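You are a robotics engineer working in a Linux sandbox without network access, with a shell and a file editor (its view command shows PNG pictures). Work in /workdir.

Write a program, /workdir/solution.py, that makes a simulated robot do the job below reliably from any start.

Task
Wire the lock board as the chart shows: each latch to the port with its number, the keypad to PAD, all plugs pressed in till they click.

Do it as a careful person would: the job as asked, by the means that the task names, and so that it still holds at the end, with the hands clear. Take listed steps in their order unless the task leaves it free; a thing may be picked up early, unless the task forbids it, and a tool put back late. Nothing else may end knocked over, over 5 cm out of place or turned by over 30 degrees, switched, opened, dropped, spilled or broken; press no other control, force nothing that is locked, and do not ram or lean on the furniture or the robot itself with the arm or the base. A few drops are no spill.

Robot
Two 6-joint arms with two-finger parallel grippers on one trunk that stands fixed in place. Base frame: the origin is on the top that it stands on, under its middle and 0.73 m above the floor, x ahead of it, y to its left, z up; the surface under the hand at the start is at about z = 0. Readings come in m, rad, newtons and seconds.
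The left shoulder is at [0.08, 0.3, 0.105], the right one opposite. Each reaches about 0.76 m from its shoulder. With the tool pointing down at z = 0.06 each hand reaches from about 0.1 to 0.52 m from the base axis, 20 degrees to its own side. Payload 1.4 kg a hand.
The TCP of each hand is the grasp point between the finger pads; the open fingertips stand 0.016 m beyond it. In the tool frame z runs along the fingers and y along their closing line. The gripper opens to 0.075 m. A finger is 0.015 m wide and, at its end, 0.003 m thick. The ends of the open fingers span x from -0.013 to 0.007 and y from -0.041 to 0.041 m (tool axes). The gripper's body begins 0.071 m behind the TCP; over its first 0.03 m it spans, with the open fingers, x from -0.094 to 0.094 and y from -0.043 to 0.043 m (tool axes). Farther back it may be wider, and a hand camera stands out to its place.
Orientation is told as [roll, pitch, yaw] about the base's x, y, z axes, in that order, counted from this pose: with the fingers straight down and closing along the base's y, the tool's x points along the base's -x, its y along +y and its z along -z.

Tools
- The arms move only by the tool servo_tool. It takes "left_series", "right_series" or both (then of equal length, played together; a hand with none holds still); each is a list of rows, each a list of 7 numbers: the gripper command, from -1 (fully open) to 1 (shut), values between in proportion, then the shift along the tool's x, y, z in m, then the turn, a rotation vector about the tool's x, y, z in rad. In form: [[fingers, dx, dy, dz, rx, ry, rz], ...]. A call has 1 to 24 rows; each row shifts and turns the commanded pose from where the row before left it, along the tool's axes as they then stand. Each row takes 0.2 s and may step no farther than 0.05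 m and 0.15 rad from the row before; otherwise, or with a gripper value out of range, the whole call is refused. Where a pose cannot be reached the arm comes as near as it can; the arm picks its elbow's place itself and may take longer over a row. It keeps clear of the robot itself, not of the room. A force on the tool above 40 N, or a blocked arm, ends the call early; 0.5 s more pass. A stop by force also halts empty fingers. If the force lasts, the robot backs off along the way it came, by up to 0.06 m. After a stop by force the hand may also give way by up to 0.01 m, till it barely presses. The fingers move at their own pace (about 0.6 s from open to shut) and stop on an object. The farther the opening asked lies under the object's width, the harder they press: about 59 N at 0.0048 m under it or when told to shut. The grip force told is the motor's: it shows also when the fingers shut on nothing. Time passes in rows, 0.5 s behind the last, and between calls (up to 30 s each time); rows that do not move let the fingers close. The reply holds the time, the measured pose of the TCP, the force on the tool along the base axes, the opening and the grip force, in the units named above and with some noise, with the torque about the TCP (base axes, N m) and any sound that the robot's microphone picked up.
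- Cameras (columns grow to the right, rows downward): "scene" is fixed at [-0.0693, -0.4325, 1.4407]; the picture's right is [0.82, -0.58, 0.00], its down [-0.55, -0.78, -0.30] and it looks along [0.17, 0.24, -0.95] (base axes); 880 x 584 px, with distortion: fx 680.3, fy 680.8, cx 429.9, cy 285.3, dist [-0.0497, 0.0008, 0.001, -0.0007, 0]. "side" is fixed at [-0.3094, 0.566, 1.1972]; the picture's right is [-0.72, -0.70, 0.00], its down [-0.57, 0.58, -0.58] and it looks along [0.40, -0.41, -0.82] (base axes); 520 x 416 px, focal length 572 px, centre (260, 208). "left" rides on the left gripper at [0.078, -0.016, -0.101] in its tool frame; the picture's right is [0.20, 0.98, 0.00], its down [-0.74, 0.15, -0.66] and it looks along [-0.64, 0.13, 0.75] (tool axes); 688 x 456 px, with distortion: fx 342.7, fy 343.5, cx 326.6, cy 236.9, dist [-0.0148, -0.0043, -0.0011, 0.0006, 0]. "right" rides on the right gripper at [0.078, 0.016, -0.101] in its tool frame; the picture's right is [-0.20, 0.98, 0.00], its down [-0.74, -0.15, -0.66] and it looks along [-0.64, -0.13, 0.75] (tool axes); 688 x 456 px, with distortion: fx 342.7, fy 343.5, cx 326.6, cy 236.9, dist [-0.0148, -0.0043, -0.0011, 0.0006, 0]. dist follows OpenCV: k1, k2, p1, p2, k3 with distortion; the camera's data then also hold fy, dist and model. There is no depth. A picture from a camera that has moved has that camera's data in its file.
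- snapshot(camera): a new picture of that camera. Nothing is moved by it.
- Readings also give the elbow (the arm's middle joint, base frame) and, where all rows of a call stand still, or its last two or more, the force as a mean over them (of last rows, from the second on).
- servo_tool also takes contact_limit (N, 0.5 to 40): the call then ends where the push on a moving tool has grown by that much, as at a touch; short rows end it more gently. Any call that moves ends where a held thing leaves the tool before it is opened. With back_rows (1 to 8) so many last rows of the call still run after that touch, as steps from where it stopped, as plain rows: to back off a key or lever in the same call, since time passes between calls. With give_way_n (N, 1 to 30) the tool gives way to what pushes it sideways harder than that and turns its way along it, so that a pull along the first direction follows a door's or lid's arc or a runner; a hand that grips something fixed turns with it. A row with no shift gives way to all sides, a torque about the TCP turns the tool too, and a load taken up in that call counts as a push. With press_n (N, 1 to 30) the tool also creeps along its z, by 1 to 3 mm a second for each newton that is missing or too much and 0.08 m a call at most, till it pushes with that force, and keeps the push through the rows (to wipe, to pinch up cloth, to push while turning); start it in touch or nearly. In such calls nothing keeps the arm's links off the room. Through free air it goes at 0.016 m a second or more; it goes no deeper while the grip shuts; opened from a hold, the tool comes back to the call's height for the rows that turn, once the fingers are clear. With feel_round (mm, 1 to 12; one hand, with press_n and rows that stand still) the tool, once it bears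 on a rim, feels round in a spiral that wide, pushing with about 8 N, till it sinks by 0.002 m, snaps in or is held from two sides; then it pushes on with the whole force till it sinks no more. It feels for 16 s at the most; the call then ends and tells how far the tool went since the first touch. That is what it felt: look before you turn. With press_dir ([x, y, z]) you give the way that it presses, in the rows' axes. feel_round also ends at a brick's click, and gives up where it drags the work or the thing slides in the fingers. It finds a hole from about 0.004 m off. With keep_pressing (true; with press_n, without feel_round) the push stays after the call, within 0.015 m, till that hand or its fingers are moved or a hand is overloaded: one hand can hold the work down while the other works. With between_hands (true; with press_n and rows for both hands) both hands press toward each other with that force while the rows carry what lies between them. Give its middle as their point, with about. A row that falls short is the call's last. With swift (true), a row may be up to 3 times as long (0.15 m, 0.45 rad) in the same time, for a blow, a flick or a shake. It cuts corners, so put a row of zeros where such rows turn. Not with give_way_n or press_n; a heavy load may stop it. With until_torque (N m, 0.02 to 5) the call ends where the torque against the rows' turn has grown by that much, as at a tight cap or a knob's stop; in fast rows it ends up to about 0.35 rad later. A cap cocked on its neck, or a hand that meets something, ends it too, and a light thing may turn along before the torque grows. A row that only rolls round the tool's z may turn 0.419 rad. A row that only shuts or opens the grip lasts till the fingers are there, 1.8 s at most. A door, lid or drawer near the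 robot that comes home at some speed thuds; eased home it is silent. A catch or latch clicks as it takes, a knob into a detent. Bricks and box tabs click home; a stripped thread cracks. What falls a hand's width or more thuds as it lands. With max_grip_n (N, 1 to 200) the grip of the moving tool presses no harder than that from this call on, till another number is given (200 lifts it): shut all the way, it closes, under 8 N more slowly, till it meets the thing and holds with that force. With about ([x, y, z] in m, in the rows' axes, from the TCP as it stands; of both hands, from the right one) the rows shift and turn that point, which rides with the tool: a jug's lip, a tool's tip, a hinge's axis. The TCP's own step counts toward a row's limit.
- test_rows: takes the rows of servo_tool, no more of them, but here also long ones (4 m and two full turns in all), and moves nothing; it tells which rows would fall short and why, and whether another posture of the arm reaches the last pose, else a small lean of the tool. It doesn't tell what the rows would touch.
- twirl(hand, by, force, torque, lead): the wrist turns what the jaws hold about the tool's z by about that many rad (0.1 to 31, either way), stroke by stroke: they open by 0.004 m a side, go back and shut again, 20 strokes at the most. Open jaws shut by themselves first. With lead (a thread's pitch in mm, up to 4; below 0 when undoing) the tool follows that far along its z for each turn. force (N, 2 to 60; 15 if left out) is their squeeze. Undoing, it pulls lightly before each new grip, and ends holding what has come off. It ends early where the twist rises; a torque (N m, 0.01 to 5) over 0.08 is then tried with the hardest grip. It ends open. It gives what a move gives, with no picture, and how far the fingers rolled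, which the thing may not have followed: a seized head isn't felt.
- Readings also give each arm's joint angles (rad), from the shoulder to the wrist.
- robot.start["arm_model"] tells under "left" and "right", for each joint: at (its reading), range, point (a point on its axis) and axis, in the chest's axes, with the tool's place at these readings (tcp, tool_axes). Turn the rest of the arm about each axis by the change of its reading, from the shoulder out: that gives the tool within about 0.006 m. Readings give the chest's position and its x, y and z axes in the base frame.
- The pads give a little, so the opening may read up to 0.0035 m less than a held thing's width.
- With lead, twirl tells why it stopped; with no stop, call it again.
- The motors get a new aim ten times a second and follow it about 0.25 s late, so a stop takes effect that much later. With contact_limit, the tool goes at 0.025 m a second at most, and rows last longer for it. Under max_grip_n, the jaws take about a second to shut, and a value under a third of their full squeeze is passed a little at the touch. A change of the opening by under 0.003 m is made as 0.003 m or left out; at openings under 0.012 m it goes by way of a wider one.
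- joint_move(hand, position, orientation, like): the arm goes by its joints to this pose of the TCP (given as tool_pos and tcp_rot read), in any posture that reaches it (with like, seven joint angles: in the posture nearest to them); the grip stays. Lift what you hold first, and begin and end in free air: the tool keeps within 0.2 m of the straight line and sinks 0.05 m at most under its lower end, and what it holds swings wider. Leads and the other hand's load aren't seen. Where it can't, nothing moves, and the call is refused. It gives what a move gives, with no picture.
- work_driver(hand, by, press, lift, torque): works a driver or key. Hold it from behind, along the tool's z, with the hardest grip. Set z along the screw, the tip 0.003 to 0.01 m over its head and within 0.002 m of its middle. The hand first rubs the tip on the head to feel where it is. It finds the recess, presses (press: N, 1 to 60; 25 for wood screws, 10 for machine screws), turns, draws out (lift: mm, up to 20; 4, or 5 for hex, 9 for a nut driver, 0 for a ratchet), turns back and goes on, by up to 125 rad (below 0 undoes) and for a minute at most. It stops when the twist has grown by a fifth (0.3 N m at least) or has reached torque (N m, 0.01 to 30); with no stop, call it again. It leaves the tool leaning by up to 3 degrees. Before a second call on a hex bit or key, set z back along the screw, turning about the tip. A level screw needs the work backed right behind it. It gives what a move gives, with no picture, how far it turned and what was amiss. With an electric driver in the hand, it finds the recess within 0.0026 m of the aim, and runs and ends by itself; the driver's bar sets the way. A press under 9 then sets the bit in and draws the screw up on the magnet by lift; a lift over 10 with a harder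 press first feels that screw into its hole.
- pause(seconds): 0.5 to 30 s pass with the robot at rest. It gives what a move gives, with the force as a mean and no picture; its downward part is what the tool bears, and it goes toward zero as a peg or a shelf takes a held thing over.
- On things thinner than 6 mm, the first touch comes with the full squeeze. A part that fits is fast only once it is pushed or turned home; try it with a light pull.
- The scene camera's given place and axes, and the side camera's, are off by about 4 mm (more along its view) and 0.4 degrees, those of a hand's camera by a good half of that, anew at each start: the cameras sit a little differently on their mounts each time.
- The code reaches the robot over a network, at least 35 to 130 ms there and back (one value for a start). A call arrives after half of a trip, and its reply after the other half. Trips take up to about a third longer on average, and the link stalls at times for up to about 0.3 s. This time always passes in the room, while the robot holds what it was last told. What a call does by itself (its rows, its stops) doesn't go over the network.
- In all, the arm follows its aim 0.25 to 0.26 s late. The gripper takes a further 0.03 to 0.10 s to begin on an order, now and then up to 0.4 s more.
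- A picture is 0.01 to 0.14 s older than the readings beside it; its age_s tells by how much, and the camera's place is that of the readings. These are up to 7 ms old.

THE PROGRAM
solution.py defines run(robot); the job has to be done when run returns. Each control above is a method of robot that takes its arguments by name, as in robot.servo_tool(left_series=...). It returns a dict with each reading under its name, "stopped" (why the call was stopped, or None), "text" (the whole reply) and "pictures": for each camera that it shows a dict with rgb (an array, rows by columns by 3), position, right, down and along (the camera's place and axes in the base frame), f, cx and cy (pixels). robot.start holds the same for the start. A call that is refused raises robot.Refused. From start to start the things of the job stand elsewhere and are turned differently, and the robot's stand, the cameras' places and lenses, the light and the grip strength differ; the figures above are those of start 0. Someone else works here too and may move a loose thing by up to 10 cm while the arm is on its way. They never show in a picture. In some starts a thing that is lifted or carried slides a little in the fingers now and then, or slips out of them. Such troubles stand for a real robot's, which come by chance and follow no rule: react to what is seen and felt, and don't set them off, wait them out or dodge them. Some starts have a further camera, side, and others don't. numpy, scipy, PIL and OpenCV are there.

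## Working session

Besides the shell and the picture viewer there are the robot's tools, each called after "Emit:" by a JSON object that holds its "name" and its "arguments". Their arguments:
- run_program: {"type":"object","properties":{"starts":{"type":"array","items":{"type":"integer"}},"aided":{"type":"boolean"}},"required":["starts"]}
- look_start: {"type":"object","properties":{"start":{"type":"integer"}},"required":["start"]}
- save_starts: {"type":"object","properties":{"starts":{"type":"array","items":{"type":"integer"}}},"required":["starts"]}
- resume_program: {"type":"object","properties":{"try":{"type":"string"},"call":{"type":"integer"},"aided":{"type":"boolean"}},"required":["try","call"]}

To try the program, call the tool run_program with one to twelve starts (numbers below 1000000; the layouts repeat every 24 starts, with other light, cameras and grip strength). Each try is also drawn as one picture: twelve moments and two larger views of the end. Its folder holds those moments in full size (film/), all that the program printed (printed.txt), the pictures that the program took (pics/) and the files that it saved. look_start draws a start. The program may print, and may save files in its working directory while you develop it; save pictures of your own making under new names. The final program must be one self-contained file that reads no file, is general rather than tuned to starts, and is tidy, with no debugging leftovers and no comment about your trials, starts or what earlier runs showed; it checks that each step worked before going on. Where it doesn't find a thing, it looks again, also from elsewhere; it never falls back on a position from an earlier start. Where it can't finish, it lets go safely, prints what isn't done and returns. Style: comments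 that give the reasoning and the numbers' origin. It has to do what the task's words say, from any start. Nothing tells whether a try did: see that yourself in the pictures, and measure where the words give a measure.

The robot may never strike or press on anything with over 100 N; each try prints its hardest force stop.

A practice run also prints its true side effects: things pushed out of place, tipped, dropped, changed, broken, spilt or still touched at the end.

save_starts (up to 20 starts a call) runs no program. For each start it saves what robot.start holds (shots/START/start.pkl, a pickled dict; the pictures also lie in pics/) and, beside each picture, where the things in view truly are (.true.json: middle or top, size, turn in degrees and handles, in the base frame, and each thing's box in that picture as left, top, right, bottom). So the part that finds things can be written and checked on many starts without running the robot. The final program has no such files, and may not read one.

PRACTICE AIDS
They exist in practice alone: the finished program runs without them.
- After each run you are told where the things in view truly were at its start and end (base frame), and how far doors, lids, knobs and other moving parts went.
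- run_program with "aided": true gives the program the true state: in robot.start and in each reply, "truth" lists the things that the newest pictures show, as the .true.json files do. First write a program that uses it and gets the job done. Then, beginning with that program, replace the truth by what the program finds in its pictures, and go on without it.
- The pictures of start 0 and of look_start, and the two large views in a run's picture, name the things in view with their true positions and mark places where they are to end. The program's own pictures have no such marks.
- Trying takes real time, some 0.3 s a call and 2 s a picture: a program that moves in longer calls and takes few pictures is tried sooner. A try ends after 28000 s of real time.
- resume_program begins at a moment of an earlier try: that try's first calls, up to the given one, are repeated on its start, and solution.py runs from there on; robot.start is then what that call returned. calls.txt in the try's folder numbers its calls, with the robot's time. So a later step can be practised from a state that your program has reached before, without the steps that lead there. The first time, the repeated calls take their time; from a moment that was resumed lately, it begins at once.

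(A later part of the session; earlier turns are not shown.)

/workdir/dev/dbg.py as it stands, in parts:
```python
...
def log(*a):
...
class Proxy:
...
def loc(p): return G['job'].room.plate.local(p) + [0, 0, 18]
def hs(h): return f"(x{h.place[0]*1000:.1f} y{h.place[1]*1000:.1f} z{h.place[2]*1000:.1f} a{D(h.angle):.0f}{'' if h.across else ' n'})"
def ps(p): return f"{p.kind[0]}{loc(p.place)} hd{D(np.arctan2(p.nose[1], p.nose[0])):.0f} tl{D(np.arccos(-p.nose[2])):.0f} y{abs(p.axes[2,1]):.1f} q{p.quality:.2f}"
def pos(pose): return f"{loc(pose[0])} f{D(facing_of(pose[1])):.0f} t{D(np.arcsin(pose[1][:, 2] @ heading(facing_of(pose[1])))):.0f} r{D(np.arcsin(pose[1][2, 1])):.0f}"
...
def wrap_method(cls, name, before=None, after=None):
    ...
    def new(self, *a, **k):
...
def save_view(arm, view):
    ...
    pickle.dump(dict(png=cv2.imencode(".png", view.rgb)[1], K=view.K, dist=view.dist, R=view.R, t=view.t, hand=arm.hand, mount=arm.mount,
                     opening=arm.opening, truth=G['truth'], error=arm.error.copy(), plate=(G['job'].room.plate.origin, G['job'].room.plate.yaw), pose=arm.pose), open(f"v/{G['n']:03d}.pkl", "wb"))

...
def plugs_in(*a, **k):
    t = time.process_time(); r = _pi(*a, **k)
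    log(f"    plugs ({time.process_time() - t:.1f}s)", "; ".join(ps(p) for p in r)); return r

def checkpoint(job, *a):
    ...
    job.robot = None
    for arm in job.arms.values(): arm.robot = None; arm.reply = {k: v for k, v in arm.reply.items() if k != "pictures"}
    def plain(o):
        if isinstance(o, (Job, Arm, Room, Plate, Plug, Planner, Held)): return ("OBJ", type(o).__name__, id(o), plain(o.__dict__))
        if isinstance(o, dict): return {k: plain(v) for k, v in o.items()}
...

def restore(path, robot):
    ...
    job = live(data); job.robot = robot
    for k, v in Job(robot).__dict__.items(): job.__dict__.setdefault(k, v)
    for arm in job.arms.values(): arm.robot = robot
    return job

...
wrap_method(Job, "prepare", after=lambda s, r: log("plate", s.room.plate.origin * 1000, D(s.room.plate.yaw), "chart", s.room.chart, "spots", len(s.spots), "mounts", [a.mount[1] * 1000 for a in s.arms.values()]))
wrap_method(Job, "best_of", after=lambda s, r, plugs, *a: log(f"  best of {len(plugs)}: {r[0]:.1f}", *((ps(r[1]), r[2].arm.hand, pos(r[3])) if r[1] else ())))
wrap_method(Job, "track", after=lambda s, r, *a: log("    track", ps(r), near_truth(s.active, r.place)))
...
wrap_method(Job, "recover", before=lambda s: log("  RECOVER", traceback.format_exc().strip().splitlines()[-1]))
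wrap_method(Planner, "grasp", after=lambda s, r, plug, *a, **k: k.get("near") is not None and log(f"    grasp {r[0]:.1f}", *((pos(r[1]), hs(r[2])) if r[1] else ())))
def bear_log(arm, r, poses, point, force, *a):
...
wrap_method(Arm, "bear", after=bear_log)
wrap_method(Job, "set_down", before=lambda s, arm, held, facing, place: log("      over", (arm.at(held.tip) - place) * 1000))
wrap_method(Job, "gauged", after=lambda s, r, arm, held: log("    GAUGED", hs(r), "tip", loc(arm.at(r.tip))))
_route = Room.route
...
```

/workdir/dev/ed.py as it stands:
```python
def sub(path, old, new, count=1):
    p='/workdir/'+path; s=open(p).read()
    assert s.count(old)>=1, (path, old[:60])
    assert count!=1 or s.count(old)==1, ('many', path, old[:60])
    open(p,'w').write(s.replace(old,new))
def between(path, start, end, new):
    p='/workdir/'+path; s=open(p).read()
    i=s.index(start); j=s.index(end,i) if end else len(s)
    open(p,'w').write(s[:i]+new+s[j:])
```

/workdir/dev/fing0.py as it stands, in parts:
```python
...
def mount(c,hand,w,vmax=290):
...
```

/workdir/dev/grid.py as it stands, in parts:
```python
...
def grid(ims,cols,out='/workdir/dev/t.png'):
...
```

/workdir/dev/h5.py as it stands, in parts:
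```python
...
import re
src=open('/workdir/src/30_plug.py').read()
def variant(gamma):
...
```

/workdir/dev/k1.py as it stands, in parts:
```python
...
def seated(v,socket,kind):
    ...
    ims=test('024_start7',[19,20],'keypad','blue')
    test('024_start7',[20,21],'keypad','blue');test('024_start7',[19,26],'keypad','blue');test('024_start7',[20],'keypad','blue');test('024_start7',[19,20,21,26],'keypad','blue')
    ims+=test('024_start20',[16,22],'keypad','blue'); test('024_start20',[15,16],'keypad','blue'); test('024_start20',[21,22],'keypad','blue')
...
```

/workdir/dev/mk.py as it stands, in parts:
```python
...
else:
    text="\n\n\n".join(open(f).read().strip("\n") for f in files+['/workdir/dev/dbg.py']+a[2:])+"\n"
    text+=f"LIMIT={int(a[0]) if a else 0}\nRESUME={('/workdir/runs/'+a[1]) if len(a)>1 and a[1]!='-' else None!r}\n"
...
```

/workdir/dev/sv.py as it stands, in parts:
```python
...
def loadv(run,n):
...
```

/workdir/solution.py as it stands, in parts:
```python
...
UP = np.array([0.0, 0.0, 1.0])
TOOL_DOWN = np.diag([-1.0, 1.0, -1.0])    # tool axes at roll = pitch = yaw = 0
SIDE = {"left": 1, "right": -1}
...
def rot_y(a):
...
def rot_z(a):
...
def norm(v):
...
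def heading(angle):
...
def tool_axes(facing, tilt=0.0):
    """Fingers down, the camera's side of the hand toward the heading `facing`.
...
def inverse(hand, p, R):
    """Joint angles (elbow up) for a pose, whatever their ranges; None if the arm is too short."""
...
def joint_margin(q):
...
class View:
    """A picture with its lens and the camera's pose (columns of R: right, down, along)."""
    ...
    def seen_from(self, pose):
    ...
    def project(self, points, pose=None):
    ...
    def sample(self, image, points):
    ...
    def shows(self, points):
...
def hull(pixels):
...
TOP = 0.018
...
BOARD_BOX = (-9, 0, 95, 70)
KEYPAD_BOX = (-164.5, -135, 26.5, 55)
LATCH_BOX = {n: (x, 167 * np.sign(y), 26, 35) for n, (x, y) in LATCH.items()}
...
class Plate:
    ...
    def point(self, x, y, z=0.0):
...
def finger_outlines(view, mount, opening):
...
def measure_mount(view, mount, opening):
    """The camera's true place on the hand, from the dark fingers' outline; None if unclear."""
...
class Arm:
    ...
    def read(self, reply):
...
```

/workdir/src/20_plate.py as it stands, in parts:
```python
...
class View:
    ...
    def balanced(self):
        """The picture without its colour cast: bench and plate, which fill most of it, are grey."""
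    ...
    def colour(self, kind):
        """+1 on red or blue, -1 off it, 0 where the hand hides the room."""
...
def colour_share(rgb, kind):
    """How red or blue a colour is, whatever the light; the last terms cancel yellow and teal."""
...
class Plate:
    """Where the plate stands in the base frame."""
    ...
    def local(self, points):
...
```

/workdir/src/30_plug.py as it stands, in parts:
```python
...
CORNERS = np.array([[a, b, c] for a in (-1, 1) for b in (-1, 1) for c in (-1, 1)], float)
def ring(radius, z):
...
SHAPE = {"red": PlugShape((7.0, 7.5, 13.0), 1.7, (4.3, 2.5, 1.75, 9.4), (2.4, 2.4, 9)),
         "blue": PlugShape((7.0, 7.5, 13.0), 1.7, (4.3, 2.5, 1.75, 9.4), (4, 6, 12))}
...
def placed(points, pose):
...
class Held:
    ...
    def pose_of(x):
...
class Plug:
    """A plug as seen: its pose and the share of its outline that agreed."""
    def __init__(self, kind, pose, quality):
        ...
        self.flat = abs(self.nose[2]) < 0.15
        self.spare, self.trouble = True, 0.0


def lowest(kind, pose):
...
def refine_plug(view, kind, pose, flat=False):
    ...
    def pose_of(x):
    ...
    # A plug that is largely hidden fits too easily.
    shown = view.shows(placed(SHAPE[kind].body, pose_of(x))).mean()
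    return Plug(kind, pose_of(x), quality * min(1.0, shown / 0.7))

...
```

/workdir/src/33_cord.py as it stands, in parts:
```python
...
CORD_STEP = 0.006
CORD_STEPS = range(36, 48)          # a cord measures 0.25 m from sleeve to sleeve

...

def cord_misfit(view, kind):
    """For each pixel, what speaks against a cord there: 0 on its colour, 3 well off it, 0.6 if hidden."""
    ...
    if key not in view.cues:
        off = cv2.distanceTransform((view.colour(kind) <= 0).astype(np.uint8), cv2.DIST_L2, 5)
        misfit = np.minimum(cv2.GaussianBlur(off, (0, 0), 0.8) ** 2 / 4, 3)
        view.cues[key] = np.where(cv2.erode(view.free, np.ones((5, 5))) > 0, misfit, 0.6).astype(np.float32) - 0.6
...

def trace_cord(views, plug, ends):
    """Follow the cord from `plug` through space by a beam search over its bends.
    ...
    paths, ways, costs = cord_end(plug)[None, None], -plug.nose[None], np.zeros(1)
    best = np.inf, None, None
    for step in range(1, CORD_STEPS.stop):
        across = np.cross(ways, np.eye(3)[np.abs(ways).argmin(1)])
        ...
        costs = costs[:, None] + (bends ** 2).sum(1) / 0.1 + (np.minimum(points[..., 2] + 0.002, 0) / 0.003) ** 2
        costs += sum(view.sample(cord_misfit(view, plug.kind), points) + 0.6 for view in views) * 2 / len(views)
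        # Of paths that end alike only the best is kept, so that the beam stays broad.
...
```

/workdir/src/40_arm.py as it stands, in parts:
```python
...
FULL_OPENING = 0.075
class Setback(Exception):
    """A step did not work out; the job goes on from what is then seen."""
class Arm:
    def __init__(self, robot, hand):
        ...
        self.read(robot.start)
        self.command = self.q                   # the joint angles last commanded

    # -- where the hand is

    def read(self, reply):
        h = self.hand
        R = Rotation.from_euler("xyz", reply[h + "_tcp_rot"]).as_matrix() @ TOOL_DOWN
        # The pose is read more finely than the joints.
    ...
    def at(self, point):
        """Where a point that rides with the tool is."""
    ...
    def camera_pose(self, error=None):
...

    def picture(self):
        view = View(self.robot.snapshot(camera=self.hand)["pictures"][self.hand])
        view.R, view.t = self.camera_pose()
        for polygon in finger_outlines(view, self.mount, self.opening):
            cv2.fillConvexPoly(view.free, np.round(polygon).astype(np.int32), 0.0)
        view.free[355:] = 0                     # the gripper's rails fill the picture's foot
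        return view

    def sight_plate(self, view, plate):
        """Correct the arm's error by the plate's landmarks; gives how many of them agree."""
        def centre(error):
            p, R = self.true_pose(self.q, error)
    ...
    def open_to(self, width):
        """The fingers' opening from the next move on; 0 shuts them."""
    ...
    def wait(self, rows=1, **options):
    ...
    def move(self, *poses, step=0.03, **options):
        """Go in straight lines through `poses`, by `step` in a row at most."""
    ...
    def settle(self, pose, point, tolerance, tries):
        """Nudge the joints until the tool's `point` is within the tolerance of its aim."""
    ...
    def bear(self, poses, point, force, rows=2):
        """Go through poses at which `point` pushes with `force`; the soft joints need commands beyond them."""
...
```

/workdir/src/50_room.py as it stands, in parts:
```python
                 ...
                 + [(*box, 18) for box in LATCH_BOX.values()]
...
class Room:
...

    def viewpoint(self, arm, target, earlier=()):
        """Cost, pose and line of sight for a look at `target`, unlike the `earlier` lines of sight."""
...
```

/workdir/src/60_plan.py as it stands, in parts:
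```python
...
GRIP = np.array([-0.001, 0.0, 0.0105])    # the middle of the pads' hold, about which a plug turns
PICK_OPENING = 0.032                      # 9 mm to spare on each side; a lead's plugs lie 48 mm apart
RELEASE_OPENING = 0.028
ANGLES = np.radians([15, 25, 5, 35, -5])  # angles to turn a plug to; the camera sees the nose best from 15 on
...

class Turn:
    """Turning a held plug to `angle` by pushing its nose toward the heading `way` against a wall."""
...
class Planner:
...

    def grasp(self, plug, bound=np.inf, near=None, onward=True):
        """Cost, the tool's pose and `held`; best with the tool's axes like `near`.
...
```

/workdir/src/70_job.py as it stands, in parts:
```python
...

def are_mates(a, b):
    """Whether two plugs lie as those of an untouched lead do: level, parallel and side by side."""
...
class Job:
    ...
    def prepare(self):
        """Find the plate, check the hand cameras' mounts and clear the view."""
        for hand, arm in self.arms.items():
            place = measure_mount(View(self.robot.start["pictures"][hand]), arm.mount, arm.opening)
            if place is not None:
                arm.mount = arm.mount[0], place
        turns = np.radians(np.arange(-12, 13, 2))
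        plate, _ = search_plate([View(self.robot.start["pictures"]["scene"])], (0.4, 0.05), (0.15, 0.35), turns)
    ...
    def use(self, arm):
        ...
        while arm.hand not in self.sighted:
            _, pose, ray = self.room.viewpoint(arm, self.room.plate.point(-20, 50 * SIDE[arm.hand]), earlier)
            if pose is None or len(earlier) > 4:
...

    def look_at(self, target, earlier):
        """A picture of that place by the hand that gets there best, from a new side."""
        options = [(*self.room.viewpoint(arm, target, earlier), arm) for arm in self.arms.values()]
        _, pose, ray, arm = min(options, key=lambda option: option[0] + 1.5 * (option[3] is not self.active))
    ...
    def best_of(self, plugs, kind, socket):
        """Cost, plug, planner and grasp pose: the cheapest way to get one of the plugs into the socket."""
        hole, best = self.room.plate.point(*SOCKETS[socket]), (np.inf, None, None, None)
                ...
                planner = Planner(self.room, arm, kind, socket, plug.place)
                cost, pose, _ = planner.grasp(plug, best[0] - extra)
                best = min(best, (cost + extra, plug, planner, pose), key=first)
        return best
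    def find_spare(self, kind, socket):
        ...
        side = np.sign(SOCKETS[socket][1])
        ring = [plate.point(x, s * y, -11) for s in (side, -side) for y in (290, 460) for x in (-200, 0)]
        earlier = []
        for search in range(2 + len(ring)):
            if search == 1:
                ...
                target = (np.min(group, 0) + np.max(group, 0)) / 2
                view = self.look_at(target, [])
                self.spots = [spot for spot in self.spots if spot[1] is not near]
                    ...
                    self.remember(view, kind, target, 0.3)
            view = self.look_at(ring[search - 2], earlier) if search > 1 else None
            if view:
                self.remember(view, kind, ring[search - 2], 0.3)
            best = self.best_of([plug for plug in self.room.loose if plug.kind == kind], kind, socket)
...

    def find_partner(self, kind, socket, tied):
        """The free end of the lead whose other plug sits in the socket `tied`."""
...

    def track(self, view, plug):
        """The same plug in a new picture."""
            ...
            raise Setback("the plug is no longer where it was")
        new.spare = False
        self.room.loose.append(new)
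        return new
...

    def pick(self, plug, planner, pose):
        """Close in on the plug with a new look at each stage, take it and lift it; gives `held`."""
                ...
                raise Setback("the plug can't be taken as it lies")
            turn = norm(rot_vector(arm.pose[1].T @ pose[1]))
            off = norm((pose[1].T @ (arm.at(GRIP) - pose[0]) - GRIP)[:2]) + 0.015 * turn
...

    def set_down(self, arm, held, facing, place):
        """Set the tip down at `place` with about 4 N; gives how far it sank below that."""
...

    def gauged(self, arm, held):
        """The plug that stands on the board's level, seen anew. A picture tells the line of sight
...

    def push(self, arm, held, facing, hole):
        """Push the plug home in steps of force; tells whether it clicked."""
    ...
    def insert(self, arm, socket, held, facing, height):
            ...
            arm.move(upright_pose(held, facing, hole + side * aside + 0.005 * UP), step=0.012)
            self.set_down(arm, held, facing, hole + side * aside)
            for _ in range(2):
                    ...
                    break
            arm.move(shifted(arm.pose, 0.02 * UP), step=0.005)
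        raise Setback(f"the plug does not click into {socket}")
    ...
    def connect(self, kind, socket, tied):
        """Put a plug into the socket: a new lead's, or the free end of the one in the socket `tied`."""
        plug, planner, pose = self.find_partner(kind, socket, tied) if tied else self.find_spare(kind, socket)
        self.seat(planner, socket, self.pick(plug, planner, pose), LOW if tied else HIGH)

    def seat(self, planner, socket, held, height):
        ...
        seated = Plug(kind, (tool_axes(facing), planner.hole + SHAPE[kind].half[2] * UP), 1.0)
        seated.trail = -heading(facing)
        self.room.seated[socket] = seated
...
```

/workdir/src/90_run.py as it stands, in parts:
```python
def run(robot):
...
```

View /workdir/dev/t.png

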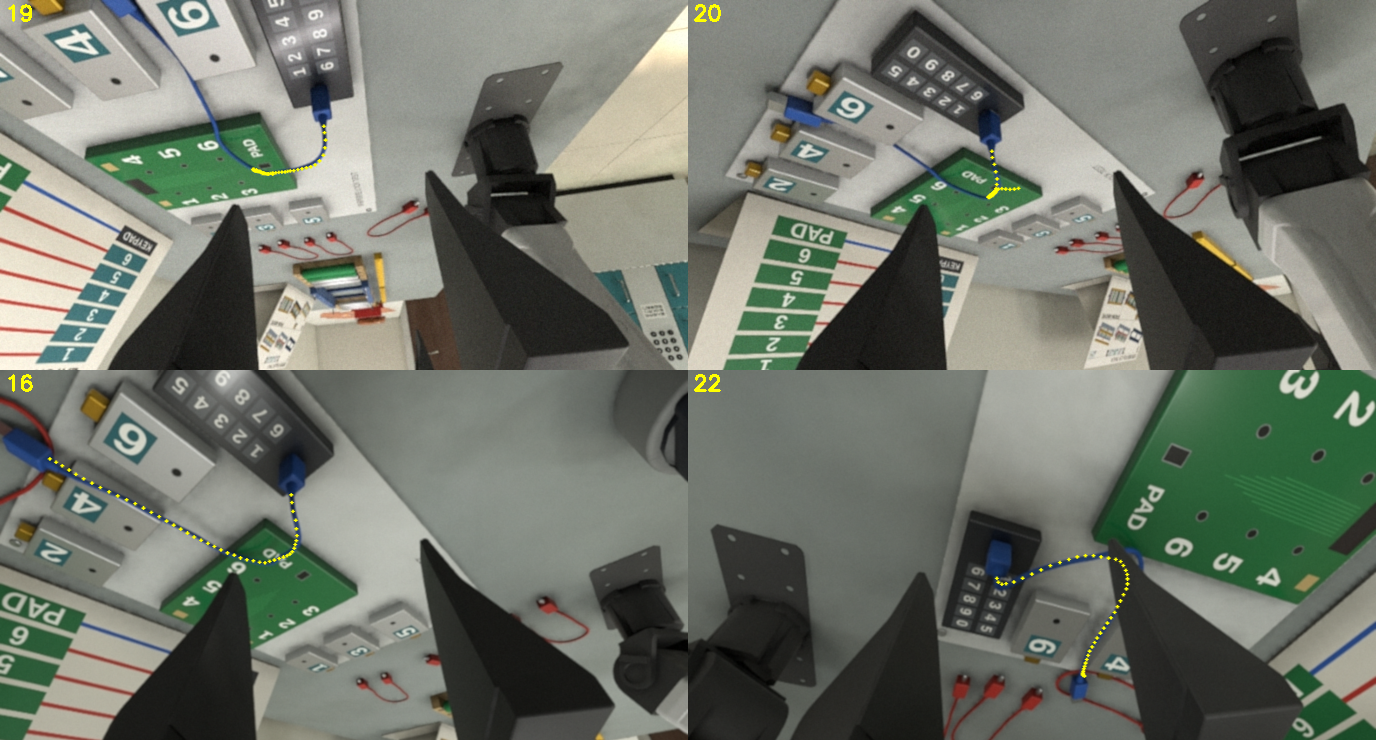

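```bash
cd /workdir/dev && cat > k2.py <<'EOF'
from sv import *
ims=[]
for run,n,kind in (('024_start7',19,'blue'),('024_start7',20,'blue'),('024_start20',22,'blue'),('024_start20',36,'red')):
    v=loadv(run,n); s=colour_share(v.balanced(),kind)[:370]
    im=np.zeros(s.shape+(3,),np.uint8); im[s>0.06]=(120,0,0); im[s>0.12]=(0,160,0); im[s>0.18]=(0,200,255); im[s>0.25]=255
    ims.append(im)
grid(ims,2)
EOF
python3 k2.py
```

```text
(no output)
```

View /workdir/dev/t.png

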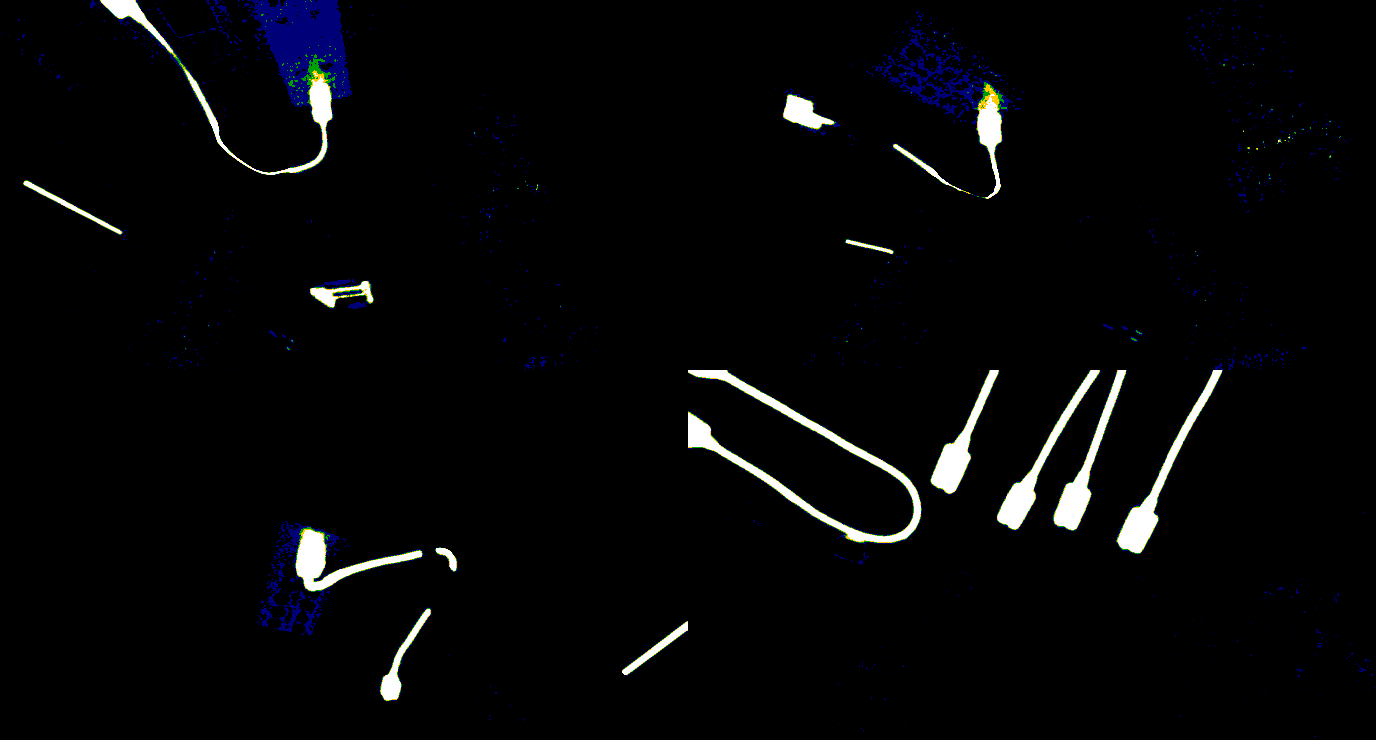

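```bash
cd /workdir/dev && cat > e.py <<'EOF'
from ed import *
C='src/33_cord.py'
sub(C,'range(36, 48)          # a cord measures 0.25 m','range(44, 54)          # a cord measures 0.29 m')
sub(C,'''        off = cv2.distanceTransform((view.colour(kind) <= 0).astype(np.uint8), cv2.DIST_L2, 5)
''','''        # Over the green board a thin cord is washed out, but still a ridge of its hue.
        level = np.log(view.balanced() + 7)
        hue = level[..., 0 if kind == "red" else 2] - level[..., 1]
        ridge = (hue > 0.08) & (cv2.morphologyEx(hue, cv2.MORPH_TOPHAT, np.ones((9, 9))) > 0.35)
        off = cv2.distanceTransform(np.uint8(~ridge & (view.colour(kind) < -0.5)), cv2.DIST_L2, 5)
''')
EOF
python3 e.py; sed -i "s/test('024_start7',\[20\],'keypad','blue');//" k1.py; python3 k1.py; python3 - <<'EOF'
import sys; sys.path.insert(0,'.')
from k1 import *
for run,ns in (('024_start20',[2,3]),('024_start20',[3,4]),('024_start7',[2,3])):
    vs=[loadv(run,n) for n in ns]; ps=plugs_in(vs[0],'blue'); pl=Plate(*vs[0].d['plate'][0][:2],0)
    for a in ps:
        end,path,cost=trace_cord(vs,a,[p for p in ps if p is not a]); print(np.round(pl.local(a.place)),None if end is None else np.round(pl.local(end.place)),len(path)-1,round(cost,2))
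EOF
```

```text
024_start7 [19, 20] ends 2 -> None steps 47 cost 0.85 last [ -80. -146.   31.] zmax 73 0.3s
024_start7 [20, 21] ends 2 -> None steps 47 cost 0.53 last [-108. -122.   51.] zmax 73 0.3s
024_start7 [19, 26] ends 2 -> [ -60. -205.   10.] steps 51 cost 0.50 last [ -64. -185.   10.] zmax 78 0.3s
024_start7 [19, 20, 21, 26] ends 4 -> [ -60. -205.   10.] steps 49 cost 0.92 last [ -63. -180.   11.] zmax 72 0.4s
024_start20 [16, 22] ends 2 -> [ -35. -238.   10.] steps 45 cost 0.56 last [ -39. -217.   13.] zmax 71 0.3s
024_start20 [15, 16] ends 1 -> None steps 47 cost 0.57 last [ -25. -176.    0.] zmax 74 0.3s
024_start20 [21, 22] ends 1 -> [ -35. -238.   10.] steps 49 cost 0.58 last [ -42. -215.    8.] zmax 71 0.3s
[ -72. -282.  -13.] None 47 0.62
[-155. -285.  -14.] None 47 0.58
[-202. -286.  -11.] None 47 0.49
[-120. -273.  -13.] None 47 0.85
[  97. -253.  -10.] None 47 0.2
[ -49. -485.  -12.] [ -27. -527.  -11.] 50 0.23
[ -27. -527.  -11.] [ -49. -485.  -12.] 52 0.22
[ -25. -524.  -12.] None 47 0.63
[ -47. -483.  -14.] [ -25. -524.  -12.] 49 0.49
[ -82. -534.  -13.] [ -83. -486.  -11.] 48 0.42
[ -83. -486.  -11.] [ -82. -534.  -13.] 47 0.46
```

```bash
cd /workdir/dev && cat > e.py <<'EOF'
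from ed import *
C='src/33_cord.py'
between(C,'def cord_misfit(','def trace_cord(','''def cord_misfit(view, kind, plate):
    """What speaks against a cord at given points: 0 on its colour, 3 well off it, 0.6 if they are hidden."""
    # Over the green board a thin cord is washed out, but still a ridge of its hue.
    level = np.log(view.balanced() + 7)
    hue = level[..., 0 if kind == "red" else 2] - level[..., 1]
    ridge = (hue > 0.08) & (cv2.morphologyEx(hue, cv2.MORPH_TOPHAT, np.ones((9, 9))) > 0.35)
    off = cv2.distanceTransform(np.uint8(~ridge & (view.colour(kind) < -0.5)), cv2.DIST_L2, 5)
    high = np.minimum(cv2.GaussianBlur(off, (0, 0), 0.8) ** 2 / 4, 3) - 0.6
    high *= cv2.erode(view.free, np.ones((5, 5)))
    low = high.copy()
    for x, y, a, b in (BOARD_BOX, KEYPAD_BOX, *LATCH_BOX.values()):
        top = view.project(plate.point(x + a * CORNERS[:, 0], y + b * CORNERS[:, 1]))
        cv2.fillConvexPoly(low, np.round(hull(top)).astype(np.int32), 0.0)
    return lambda points: 0.6 + np.where(points[..., 2] < TOP, view.sample(low, points), view.sample(high, points))


''')
sub(C,'def trace_cord(views, plug, ends):','def trace_cord(views, plate, plug, ends):')
sub(C,'''    best = np.inf, None, None
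''','''    misfits, best = [cord_misfit(view, plug.kind, plate) for view in views], (np.inf, None, None)
''')
sub(C,'sum(view.sample(cord_misfit(view, plug.kind), points) + 0.6 for view in views) * 2 / len(views)','sum(misfit(points) for misfit in misfits) * 2 / len(views)')

P='src/30_plug.py'
sub(P,'''    shown = view.shows(placed(SHAPE[kind].body, pose_of(x))).mean()
    return Plug(kind, pose_of(x), quality * min(1.0, shown / 0.7))''','''    shown = view.shows(placed(np.vstack([SHAPE[kind].body, SHAPE[kind].sleeve]), pose_of(x))).mean()
    return Plug(kind, pose_of(x), quality * min(1.0, shown / 0.85))''')
sub(P,'        self.spare, self.trouble = True, 0.0\n','        self.trouble = 0.0\n')

A='src/40_arm.py'
between(A,'    def picture(self):','    def sight_plate(','''    def picture(self):
        return self.masked(self.robot.snapshot(camera=self.hand)["pictures"][self.hand])

    def masked(self, picture):
        view = View(picture).seen_from(self.camera_pose())
        for polygon in finger_outlines(view, self.mount, self.opening):
            cv2.fillConvexPoly(view.free, np.round(polygon).astype(np.int32), 0.0)
        view.free[355:] = 0                     # the gripper's rails fill the picture's foot
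        return view

''')
sub(A,'''        self.command = self.q                   # the joint angles last commanded
''','''        self.command = self.q                   # the joint angles last commanded
        picture = robot.start["pictures"][hand]
        place = measure_mount(View(picture), self.mount, self.opening)
        if place is not None:
            self.mount = self.mount[0], place
        self.open_view = self.masked(picture)   # what the open fingers leave free of the picture
''')

R='src/50_room.py'
between(R,'    def viewpoint(',None,'''    def viewpoint(self, arm, points, earlier=()):
        """Cost, pose and line of sight for a look at the points, unlike the `earlier` lines of sight."""
        # The line of sight through the middle of the picture's upper half, clear of the fingers.
        sight = np.array([-0.39, 0.08 * SIDE[arm.hand], 0.917])
        target = (np.min(points, 0) + np.max(points, 0)) / 2
        obstacles, best = self.obstacles(arm), (np.inf, None, None)
        for facing, tilt, far in itertools.product(range(0, 360, 30), range(-30, 46, 15), (0.25, 0.3, 0.35)):
            R = tool_axes(np.radians(facing), np.radians(tilt))
            ray = R @ sight
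            camera = target - far * ray
            p = camera - R @ arm.mount[1]
            q = inverse(arm.hand, p, R)
            if joint_margin(q) > 0:
                # Best from near by and from above, but with the fingers over the arching cords.
                hidden = 1 - arm.open_view.seen_from((R @ arm.mount[0], camera)).shows(points).mean()
                cost = (8 * far + 4 * (1 + ray[2]) + 6 * hidden + 30 * max(0.16 - p[2], 0) + 0.6 * norm(q - arm.q)
                        + sum(4 * np.exp(-norm(ray - other) / 0.3) for other in earlier))
                if cost < best[0]:
                    cost += self.strain(arm, [(p, R)], FULL_OPENING, obstacles)
                    best = min(best, (cost, (p, R), ray), key=first)
        return best

    def open_ground(self, but):
        """Places on bench, plate and board, and how far each is from edges and from plugs `but` one."""
        x, y = (a.reshape(-1, 1) for a in np.mgrid[-260:90:20, -330:331:20])
        beyond = np.array([np.abs(x - BOXES[2:, 0]) - BOXES[2:, 2], np.abs(y - BOXES[2:, 1]) - BOXES[2:, 3]])
        edges = np.linalg.norm(np.maximum(beyond, 0), axis=0) + np.minimum(beyond.max(0), 0)
        on_board = edges[:, 0] < 0
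        edges[:, 0] = np.abs(edges[:, 0])
        places = self.plate.point(x[:, 0], y[:, 0], np.where(on_board, 0, -15))
        plugs = [plug.place[:2] for plug in [*self.seated.values(), *self.loose] if plug is not but]
        return places, np.minimum(edges.min(1) / 1000, cdist(places[:, :2], plugs).min(1) - 0.005)
''')

P='src/60_plan.py'
sub(P,'''PICK_OPENING = 0.032                      # 9 mm to spare on each side; a lead's plugs lie 48 mm apart
''','''PICK_OPENINGS = 0.032, 0.023              # 9 mm to spare on each side of a plug, or 4 where it is tight
''')
sub(P,'''class Turn:''','''class Grasp:
    def __init__(self, pose, held, opening):
        self.pose, self.held, self.opening = pose, held, opening


class Turn:''')
between(P,'    def grasp(self',None,'''    def grasp(self, plug, bound=np.inf, near=None):
        """Cost and Grasp, with what follows it counted in; best with the tool's axes like `near`."""
        options = []
        for quarter, angle, roll, skew in itertools.product(range(4), range(-95, 116, 10), (0, -14, 14), (0, -14, 14)):
            # The pads square up a plug that they meet a little rolled or askew.
            R = plug.axes @ rot_z(np.radians(90 * quarter + roll)) @ rot_y(-np.radians(angle)) @ rot_z(np.radians(skew))
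            if R[2, 2] < -0.6:
                cost = abs(roll) / 8 + abs(skew) / 14 + (max(abs(angle) - 65, 0) / 25) ** 2 + (1 + R[2, 2])
                if near is not None:
                    cost += 3 * (3 - np.trace(near.T @ R)) + 2 * np.sqrt(max(3 - np.trace(near.T @ R), 0))
                options += [(cost + 1.5 * shallow + 1.2 * tight, R, angle, quarter % 2 == 0, shallow, tight)
                            for shallow in (0, 1) for tight in (0, 1)]
        obstacles, best = self.room.obstacles(self.arm, plug), (bound, None)
        # A plug that seems sunk in the bench shows that the arm is higher than it is thought to be.
        sunk = max(0.0, -lowest(plug.kind, plug.pose)) * UP
        for cost, R, angle, across, shallow, tight in sorted(options, key=first):
            if cost >= best[0]:
                break
            held = held_at(plug.kind, across or plug.kind == "red", np.radians(angle), 0.003 * shallow)
            pose, key = (plug.place - R @ held.place, R), ("way", angle, held.across)
            if cost + self.known.get(key, 0) < best[0]:
                cost += self.room.strain(self.arm, [shifted(pose, sunk), backed(pose, 0.055)], PICK_OPENINGS[tight], obstacles)
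                if cost < best[0]:
                    if key not in self.known:
                        self.known[key] = self.way(held)[0]
                    best = min(best, (cost + self.known[key], Grasp(pose, held, PICK_OPENINGS[tight])), key=first)
        return best if best[1] else (np.inf, None)


def plan_fetch(room, arm, cord, landing):
    """Cost and poses to pinch a cord near its free end, lift that end and set it down at `landing`."""
    obstacles, best = room.obstacles(arm), (np.inf, None)
    for k, turn, tilt in itertools.product(range(4, 22, 2), (0, 180, 25, -25, 155, 205), (0, -20, 20)):
        along = cord[1 - k] - cord[-1 - k]
        R = tool_axes(np.arctan2(along[1], along[0]) + np.radians(turn), np.radians(tilt))
        # The plug hangs under the pinch by the cord between them and its own 45 mm, a little
        # aside, as the cord is stiff.
        hang = k * CORD_STEP + 0.045
        over = landing - 2 * along * [1, 1, 0] + hang * UP
        if norm(over - cord[0]) < (len(cord) - k) * CORD_STEP - 0.04:
            lifted = np.r_[cord[-k][:2], TOP + hang]
            poses = [(p - R @ (0.005 * UP), R) for p in (cord[-k] + 0.05 * UP, cord[-k], lifted, over + 0.02 * UP, over - 0.025 * UP)]
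            cost = 0.15 * k + abs(tilt) / 30 + abs(np.sin(np.radians(turn)))
            if cost < best[0] and norm(lifted - cord[0]) < (len(cord) - k) * CORD_STEP - 0.02:
                best = min(best, (cost + room.strain(arm, poses, RELEASE_OPENING, obstacles), poses), key=first)
    return best
''')

J='src/70_job.py'
sub(J,'''        """Find the plate, check the hand cameras' mounts and clear the view."""
        for hand, arm in self.arms.items():
            place = measure_mount(View(self.robot.start["pictures"][hand]), arm.mount, arm.opening)
            if place is not None:
                arm.mount = arm.mount[0], place
''','''        """Find the plate and clear the view."""
''')
sub(J,'self.room.viewpoint(arm, self.room.plate.point(-20, 50 * SIDE[arm.hand]), earlier)','self.room.viewpoint(arm, around(self.room.plate.point(-20, 50 * SIDE[arm.hand])), earlier)')
sub(J,'''def are_mates(''','''def around(*places):
    return np.vstack([place + ring(0.035, 0)[::2] for place in places])


def are_mates(''')
sub(J,'''    def look_at(self, target, earlier):
        """A picture of that place by the hand that gets there best, from a new side."""
        options = [(*self.room.viewpoint(arm, target, earlier), arm)''','''    def look_at(self, points, earlier):
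        """A picture of those points by the hand that gets there best, from a new side."""
        options = [(*self.room.viewpoint(arm, points, earlier), arm)''')
sub(J,'''"""Cost, plug, planner and grasp pose: the cheapest''','''"""Cost, plug, planner and grasp: the cheapest''')
sub(J,'''                cost, pose, _ = planner.grasp(plug, best[0] - extra)
                best = min(best, (cost + extra, plug, planner, pose), key=first)''','''                cost, grasp = planner.grasp(plug, best[0] - extra)
                best = min(best, (cost + extra, plug, planner, grasp), key=first)''')
sub(J,'view = self.look_at(target, [])','view = self.look_at(np.array(group), [])')
sub(J,'        ring = [plate.point','        beside = [plate.point')
sub(J,'2 + len(ring)','2 + len(beside)')
sub(J,'self.look_at(ring[search - 2], earlier)','self.look_at(around(beside[search - 2]), earlier)')
sub(J,'self.remember(view, kind, ring[search - 2], 0.3)','self.remember(view, kind, beside[search - 2], 0.3)')
between(J,'    def find_partner(','    def track(','''    def follow_cord(self, anchor):
        """The free plug on the cord of a seated one, and that cord."""
        views, earlier = [], []
        # The free end has trailed along from where the lead lay, and mostly ends within 0.2 m.
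        back = (anchor.source - anchor.place) * [1, 1, 0]
        points = around(anchor.place, anchor.place + 0.04 * UP + 0.06 * anchor.trail,
                        anchor.place * [1, 1, 0] + back * min(1, 0.18 / norm(back)))
        for looks in range(9):
            view = self.look_at(points, earlier)
            if view:
                views = views[-2:] + [view]
                self.remember(view, anchor.kind, anchor.place, 0.34)
            if len(views) > 1:
                ends = [plug for plug in self.room.loose if plug.kind == anchor.kind]
                end, cord, misfit = trace_cord(views, self.room.plate, anchor, ends)
                if end and misfit < 1 + 0.1 * looks:
                    return end, cord
                # Look where the trace has led, or after that all round.
                points = around(*cord[::12], cord[-1])
            if looks > 3:
                points = around(anchor.place, anchor.place * [1, 1, 0] + 0.16 * heading(looks * np.pi / 2 + 0.8))
        raise Setback("the lead's free end is not in sight")

    def fetch(self, end, cord, socket):
        """Lift a free end that can't be taken as it lies by its cord, and set it down on open ground."""
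        places, clear = self.room.open_ground(end)
        far = np.linalg.norm(places - cord[0], axis=1)
        rank = np.minimum(clear, 0.05) - 0.1 * np.linalg.norm(places - end.place, axis=1)
        usable = (clear > 0.02) & (0.05 < far) & (far < 0.18) & (np.linalg.norm(places - end.place, axis=1) > 0.04)
        for landing in places[usable][np.argsort(-rank[usable])][:12]:
            plans = [(*plan_fetch(self.room, arm, cord, landing), arm) for arm in self.arms.values()]
            _, poses, arm = min(plans, key=lambda plan: plan[0] + 1.5 * (plan[2] is not self.active))
            if poses and self.best_of([Plug(end.kind, (TOOL_DOWN, landing + 0.025 * UP), 1.0)], end.kind, socket)[1]:
                break
        else:
            raise Setback("the lead's free end can't be reached")
        self.use(arm)
        arm.open_to(RELEASE_OPENING)
        self.travel(arm, poses[0], HIGH)
        self.look(arm)
        arm.move(poses[1], step=0.015)
        arm.settle(poses[1], GRIP, 0.003, 1)
        arm.open_to(0)
        arm.wait(max_grip_n=200)
        if arm.opening > 0.001:
            arm.move(*poses[2:], step=0.015)
        self.room.loose.remove(end)
        self.release(arm)

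    def find_partner(self, socket, anchor):
        """The free end of the lead whose other plug is the seated `anchor`."""
        for _ in range(4):
            end, cord = self.follow_cord(anchor)
            cost, *plan = self.best_of([end], end.kind, socket)
            if cost < np.inf:
                return plan
            self.fetch(end, cord, socket)
            anchor.source = self.active.pose[0]
        raise Setback("the lead's free end can't be taken")

''')
sub(J,'        new.spare = False\n','')
between(J,'    def pick(self','            turn = norm(','''    def pick(self, plug, planner, grasp):
        """Close in on the plug with a new look at each stage, take it and lift it; gives it as held."""
        arm, stages, stage = planner.arm, (0.055, 0.018, 0.0), 0
        self.use(arm)
        arm.open_to(PICK_OPENINGS[0])
        self.travel(arm, backed(grasp.pose, stages[0]), HIGH)
        for _ in range(9):
            plug = self.track(self.look(arm), plug)
            _, grasp = planner.grasp(plug, near=grasp.pose[1])
            if grasp is None:
                raise Setback("the plug can't be taken as it lies")
            pose, held = grasp.pose, grasp.held
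            if stage == 1:
                arm.open_to(grasp.opening)
''')
between(J,'    def set_down(','    def gauged(','')
between(J,'''            self.set_down(arm, held, facing, hole + side * aside)''','''            arm.move(shifted(arm.pose, 0.02 * UP), step=0.005)''','''            arm.bear([upright_pose(held, facing, hole + side * aside - 0.003 * UP)], held.tip, -3.5 * UP, 3)
            held = self.gauged(arm, held)
            if self.slide_in(arm, held, facing, hole) and self.push(arm, held, facing, hole):
                return
''')
sub(J,'''    def push(self''','''    def slide_in(self, arm, held, facing, hole):
        """Draw the tip over the flat until it drops into the socket's mouth; tells whether it did."""
        for _ in range(4):
            tip = arm.at(held.tip)
            way = (hole - tip) * [1, 1, 0] / norm((hole - tip)[:2])
            line = np.r_[tip[:2], hole[2]], hole + 0.0015 * way
            arm.bear([upright_pose(held, facing, p - 0.003 * UP) for p in line], held.tip, 1.2 * way - 3.5 * UP, 4)
            self.look(arm)
            off = arm.at(held.tip) - hole
            if norm(off[:2]) < (0.003 if off[2] < -0.0013 else 0.0013):
                return True
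        return False

    def push(self''')
sub(J,'plug, planner, pose = self.find_partner(kind, socket, tied) if tied else self.find_spare(kind, socket)\n        self.seat(planner, socket, self.pick(plug, planner, pose),','plug, planner, grasp = self.find_partner(socket, self.room.seated[tied]) if tied else self.find_spare(kind, socket)\n        self.seat(planner, socket, self.pick(plug, planner, grasp),')
sub(J,'seated.trail = -heading(facing)','seated.trail, seated.source = -heading(facing), planner.source')

B='dev/dbg.py'
sub(B,'r[2].arm.hand, pos(r[3]))','r[2].arm.hand, pos(r[3].pose))')
sub(B,'*((pos(r[1]), hs(r[2])) if r[1] else ())','*((pos(r[1].pose), hs(r[1].held), r[1].opening) if r[1] else ())')
between(B,'wrap_method(Job, "set_down"','wrap_method(Job, "gauged"','''wrap_method(Job, "slide_in", after=lambda s, r, arm, held, facing, hole: log("      slid", r, (arm.at(held.tip) - hole) * 1000))
wrap_method(Job, "fetch", before=lambda s, end, *a: log("  FETCH", ps(end)))
_pf = plan_fetch
def plan_fetch(room, arm, cord, landing):
    r = _pf(room, arm, cord, landing); log("    fetch plan", arm.hand, loc(landing), f"{r[0]:.1f}", pos(r[1][1]) if r[1] else ""); return r
_tc = trace_cord
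def trace_cord(*a):
    r = _tc(*a); log(f"    trace {ps(r[0]) if r[0] else None} steps {len(r[1]) - 1} misfit {r[2]:.2f} last {loc(r[1][-1])} zmax {r[1][:, 2].max() * 1000:.0f}"); return r
_cg = Job.check_grip
def check_grip(arm):
    if not 0.0122 < arm.opening < 0.0157: log("    bad grip", arm.opening)
    _cg(arm)
Job.check_grip = staticmethod(check_grip)
''')
sub(B,'error=arm.error.copy(),','error=arm.error.copy(), q=arm.q, command=arm.command,')
sub(B,'(Job, Arm, Room, Plate, Plug, Planner, Held)','(Job, Arm, Room, Plate, Plug, Planner, Held, View)')
sub(B,'    for k, v in Job(robot).__dict__.items(): job.__dict__.setdefault(k, v)\n','')
sub(B,'''    for arm in job.arms.values(): arm.robot = None;''','''    for arm in job.arms.values(): arm.robot = None; arm.open_view.rgb = arm.open_view.rgb[:1, :1];''')
sub(B,'"; ".join(ps(p) for p in r))','"; ".join(ps(p) for p in r)[:400])')
EOF
python3 e.py; sed -i 's/trace_cord(vs,a,/trace_cord(vs,pl,a,/' k1.py; python3 k1.py; cd ..; python3 dev/mk.py 6; python3 -m pyflakes solution.py; grep -n "near_truth" dev/dbg.py | head -2
```

```text
024_start7 [19, 20] ends 2 -> [ -60. -205.    9.] steps 51 cost 0.45 last [ -62. -184.   10.] zmax 73 0.3s
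024_start7 [20, 21] ends 2 -> [ -60. -205.    9.] steps 48 cost 0.54 last [ -63. -184.   10.] zmax 71 0.3s
024_start7 [19, 26] ends 2 -> [ -60. -205.   10.] steps 50 cost 0.43 last [ -64. -185.   12.] zmax 75 0.3s
024_start7 [19, 20, 21, 26] ends 4 -> [ -60. -205.   10.] steps 50 cost 0.50 last [ -64. -184.   10.] zmax 72 0.5s
024_start20 [16, 22] ends 2 -> [ -35. -238.   10.] steps 50 cost 0.53 last [ -38. -219.   13.] zmax 71 0.3s
024_start20 [15, 16] ends 1 -> [ -35. -228.   13.] steps 53 cost 1.40 last [ -24. -230.    3.] zmax 71 0.3s
024_start20 [21, 22] ends 1 -> [ -35. -238.   10.] steps 49 cost 0.58 last [ -42. -215.    8.] zmax 71 0.4s
[ -72. -282.  -13.] None 47 0.62
[-155. -285.  -14.] None 47 0.58
[-202. -286.  -11.] None 47 0.49
[-120. -273.  -13.] None 47 0.85
[  97. -253.  -10.] None 47 0.2
1995 lines
26:def near_truth(arm, p):
60:    log(f"    held {hs(h)} q{q:.2f} guess {hs(guess)} open {arm.opening*1000:.1f}/{arm.squeeze} tip {loc(arm.at(h.tip))} mid {loc(arm.at(h.place))}", near_truth(arm, arm.at(h.place)))
python3.13: No module named pyflakes
```

```bash
cd /workdir && sed -i 's/range(44, 54)          # a cord measures 0.29 m/range(46, 54)          # a cord measures 0.3 m/' src/33_cord.py && cat > dev/lint.py <<'EOF'
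import ast,builtins,symtable,sys,re
src=open('/workdir/solution.py').read()
top=symtable.symtable(src,'s','exec'); G={s.get_name() for s in top.get_symbols() if s.is_assigned() or s.is_imported() or s.is_namespace()}|set(dir(builtins))
def walk(t):
    for s in t.get_symbols():
        if s.is_global() and s.is_referenced() and s.get_name() not in G: print('undefined',s.get_name(),'in',t.get_name())
        if t.get_type()=='function' and s.is_local() and s.is_assigned() and not s.is_referenced() and s.get_name()!='_' and not any(s.get_name() in [x.get_name() for x in c.get_symbols()] for c in t.get_children()) and 'v' in sys.argv: print('unused',s.get_name(),'in',t.get_name())
    for c in t.get_children(): walk(c)
walk(top)
tree=ast.parse(src)
defined={n.name for n in ast.walk(tree) if isinstance(n,ast.FunctionDef)}|{n.attr for n in ast.walk(tree) if isinstance(n,ast.Attribute) and isinstance(n.ctx,ast.Store)}
for n in ast.walk(tree):
    if isinstance(n,ast.Attribute) and isinstance(n.value,ast.Name) and n.value.id in('self','arm','room','view','plug','held','turn','grasp','planner','anchor','plate','end','shape') and n.attr not in defined and not n.attr.startswith('__'): print('attr?',n.value.id,n.attr,n.lineno)
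if 'v' in sys.argv:
    for name in sorted(defined|(G-set(dir(builtins)))):
        if len(re.findall(r'\b'+name+r'\b',src))<2: print('never used',name)
    for i,l in enumerate(src.splitlines()):
        if len(l)>120: print('long',i+1,len(l))
EOF
cat > dev/lg.sh <<'EOF'
#!/bin/bash
# lg.sh RUN [grep-args]
sed 's/ w *[0-9]*\]/]/; s/  */ /g; s/ guess ([^)]*)//; s/ mid \[[^]]*\]//; s/ rot \[[^]]*\]//' /workdir/runs/$1*/log.txt | cut -c1-${W:-170}
EOF
chmod +x dev/lg.sh; python3 dev/mk.py 6; python3 dev/lint.py
```

```text
1995 lines
```

Emit:
{"name": "run_program", "arguments": {"starts": [20,7]}}

```text
start 20: the program ran to its end; ended at 456 s after 363 calls; force stops 0; side effects: none; picture: runs/025_start20/film.png
truly, at the start (base frame, m): red lead middle [0.153, 0.327, 0.003]; red plug middle [0.149, 0.23, 0.007], turned 12.0 degrees; red plug middle [0.196, 0.24, 0.007], turned 12.0 degrees; red lead middle [0.23, -0.425, 0.003]; red plug middle [0.253, -0.331, 0.007], turned -180.0 degrees; red plug middle [0.206, -0.331, 0.007], turned 180.0 degrees; red lead middle [0.275, 0.352, 0.003]; red plug middle [0.289, 0.256, 0.007], turned 22.0 degrees; red plug middle [0.333, 0.275, 0.007], turned 22.0 degrees; red lead middle [0.296, -0.415, 0.003]; red plug middle [0.336, -0.327, 0.007], turned 170.0 degrees; red plug middle [0.288, -0.319, 0.007], turned 170.0 degrees; red lead middle [0.478, 0.37, 0.003]; red plug middle [0.432, 0.284, 0.007], turned -14.0 degrees; red plug middle [0.479, 0.273, 0.007], turned -14.0 degrees; red lead middle [0.505, -0.447, 0.004]
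truly, at the end (base frame, m): red lead middle [0.153, 0.327, 0.003]; red plug middle [0.149, 0.23, 0.007], turned 12.0 degrees; red plug middle [0.196, 0.24, 0.007], turned 12.0 degrees; red lead middle [0.23, -0.425, 0.003]; red plug middle [0.253, -0.331, 0.007], turned -180.0 degrees; red plug middle [0.206, -0.331, 0.007], turned 180.0 degrees; red lead middle [0.275, 0.352, 0.003]; red plug middle [0.289, 0.256, 0.007], turned 22.0 degrees; red plug middle [0.333, 0.275, 0.007], turned 22.0 degrees; red lead middle [0.296, -0.415, 0.003]; red plug middle [0.336, -0.327, 0.007], turned 170.0 degrees; red plug middle [0.288, -0.319, 0.007], turned 170.0 degrees; red lead middle [0.478, 0.37, 0.003]; red plug middle [0.432, 0.284, 0.007], turned -14.0 degrees; red plug middle [0.479, 0.273, 0.007], turned -14.0 degrees; red lead middle [0.411, -0.298, 0.004]
Trying again: the plug does not click into keypad
Trying again: the plug does not click into keypad
Trying again: the plug is no longer where it was
Trying again: the plug can't be pushed in as it is held
Trying again: the plug does not click into keypad
Trying again: the plug does not click into keypad
seated 0 t 456.4 wall 997

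start 7: the program ran to its end; ended at 368 s after 276 calls; force stops 0; side effects: none; picture: runs/025_start7/film.png
truly, at the start (base frame, m): red lead middle [0.184, 0.565, 0.003]; red plug middle [0.11, 0.502, 0.007], turned -35.0 degrees; red plug middle [0.15, 0.474, 0.007], turned -35.0 degrees; red lead middle [0.202, -0.155, 0.003]; red plug middle [0.22, -0.06, 0.007], turned -177.0 degrees; red plug middle [0.172, -0.063, 0.007], turned -177.0 degrees; red lead middle [0.303, 0.667, 0.003]; red plug middle [0.299, 0.57, 0.007], turned 11.0 degrees; red plug middle [0.346, 0.58, 0.007], turned 11.0 degrees; red lead middle [0.336, -0.15, 0.003]; red plug middle [0.336, -0.053, 0.007], turned -166.0 degrees; red plug middle [0.289, -0.065, 0.007], turned -166.0 degrees; red lead middle [0.392, 0.668, 0.003]; red plug middle [0.398, 0.572, 0.007], turned 18.0 degrees; red plug middle [0.444, 0.586, 0.007], turned 18.0 degrees; red lead middle [0.404, -0.143, 0.003]
truly, at the end (base frame, m): red lead middle [0.184, 0.565, 0.003]; red plug middle [0.11, 0.502, 0.007], turned -35.0 degrees; red plug middle [0.15, 0.474, 0.007], turned -35.0 degrees; red lead middle [0.202, -0.155, 0.003]; red plug middle [0.22, -0.06, 0.007], turned -177.0 degrees; red plug middle [0.172, -0.063, 0.007], turned -177.0 degrees; red lead middle [0.303, 0.667, 0.003]; red plug middle [0.299, 0.57, 0.007], turned 11.0 degrees; red plug middle [0.346, 0.58, 0.007], turned 11.0 degrees; red lead middle [0.335, -0.153, 0.003]; red plug middle [0.336, -0.054, 0.007], turned -167.0 degrees; red plug middle [0.29, -0.07, 0.007], turned -166.0 degrees; red lead middle [0.392, 0.668, 0.003]; red plug middle [0.398, 0.572, 0.007], turned 18.0 degrees; red plug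 middle [0.444, 0.586, 0.007], turned 18.0 degrees; red lead middle [0.392, -0.126, 0.003]
Trying again: the plug does not click into keypad
Trying again: the plug does not click into keypad
Trying again: the plug is no longer where it was
Trying again: the plug does not click into keypad
Trying again: the fingers hold no plug by its body
Trying again: the fingers hold no plug by its body
ile "solution.py", line 992, in check_reach
    raise Setback(f"the {self.hand} arm does not reach")
<run_path>.Setback: the right arm does not reach

seated 0 t 368.0 wall 796
```

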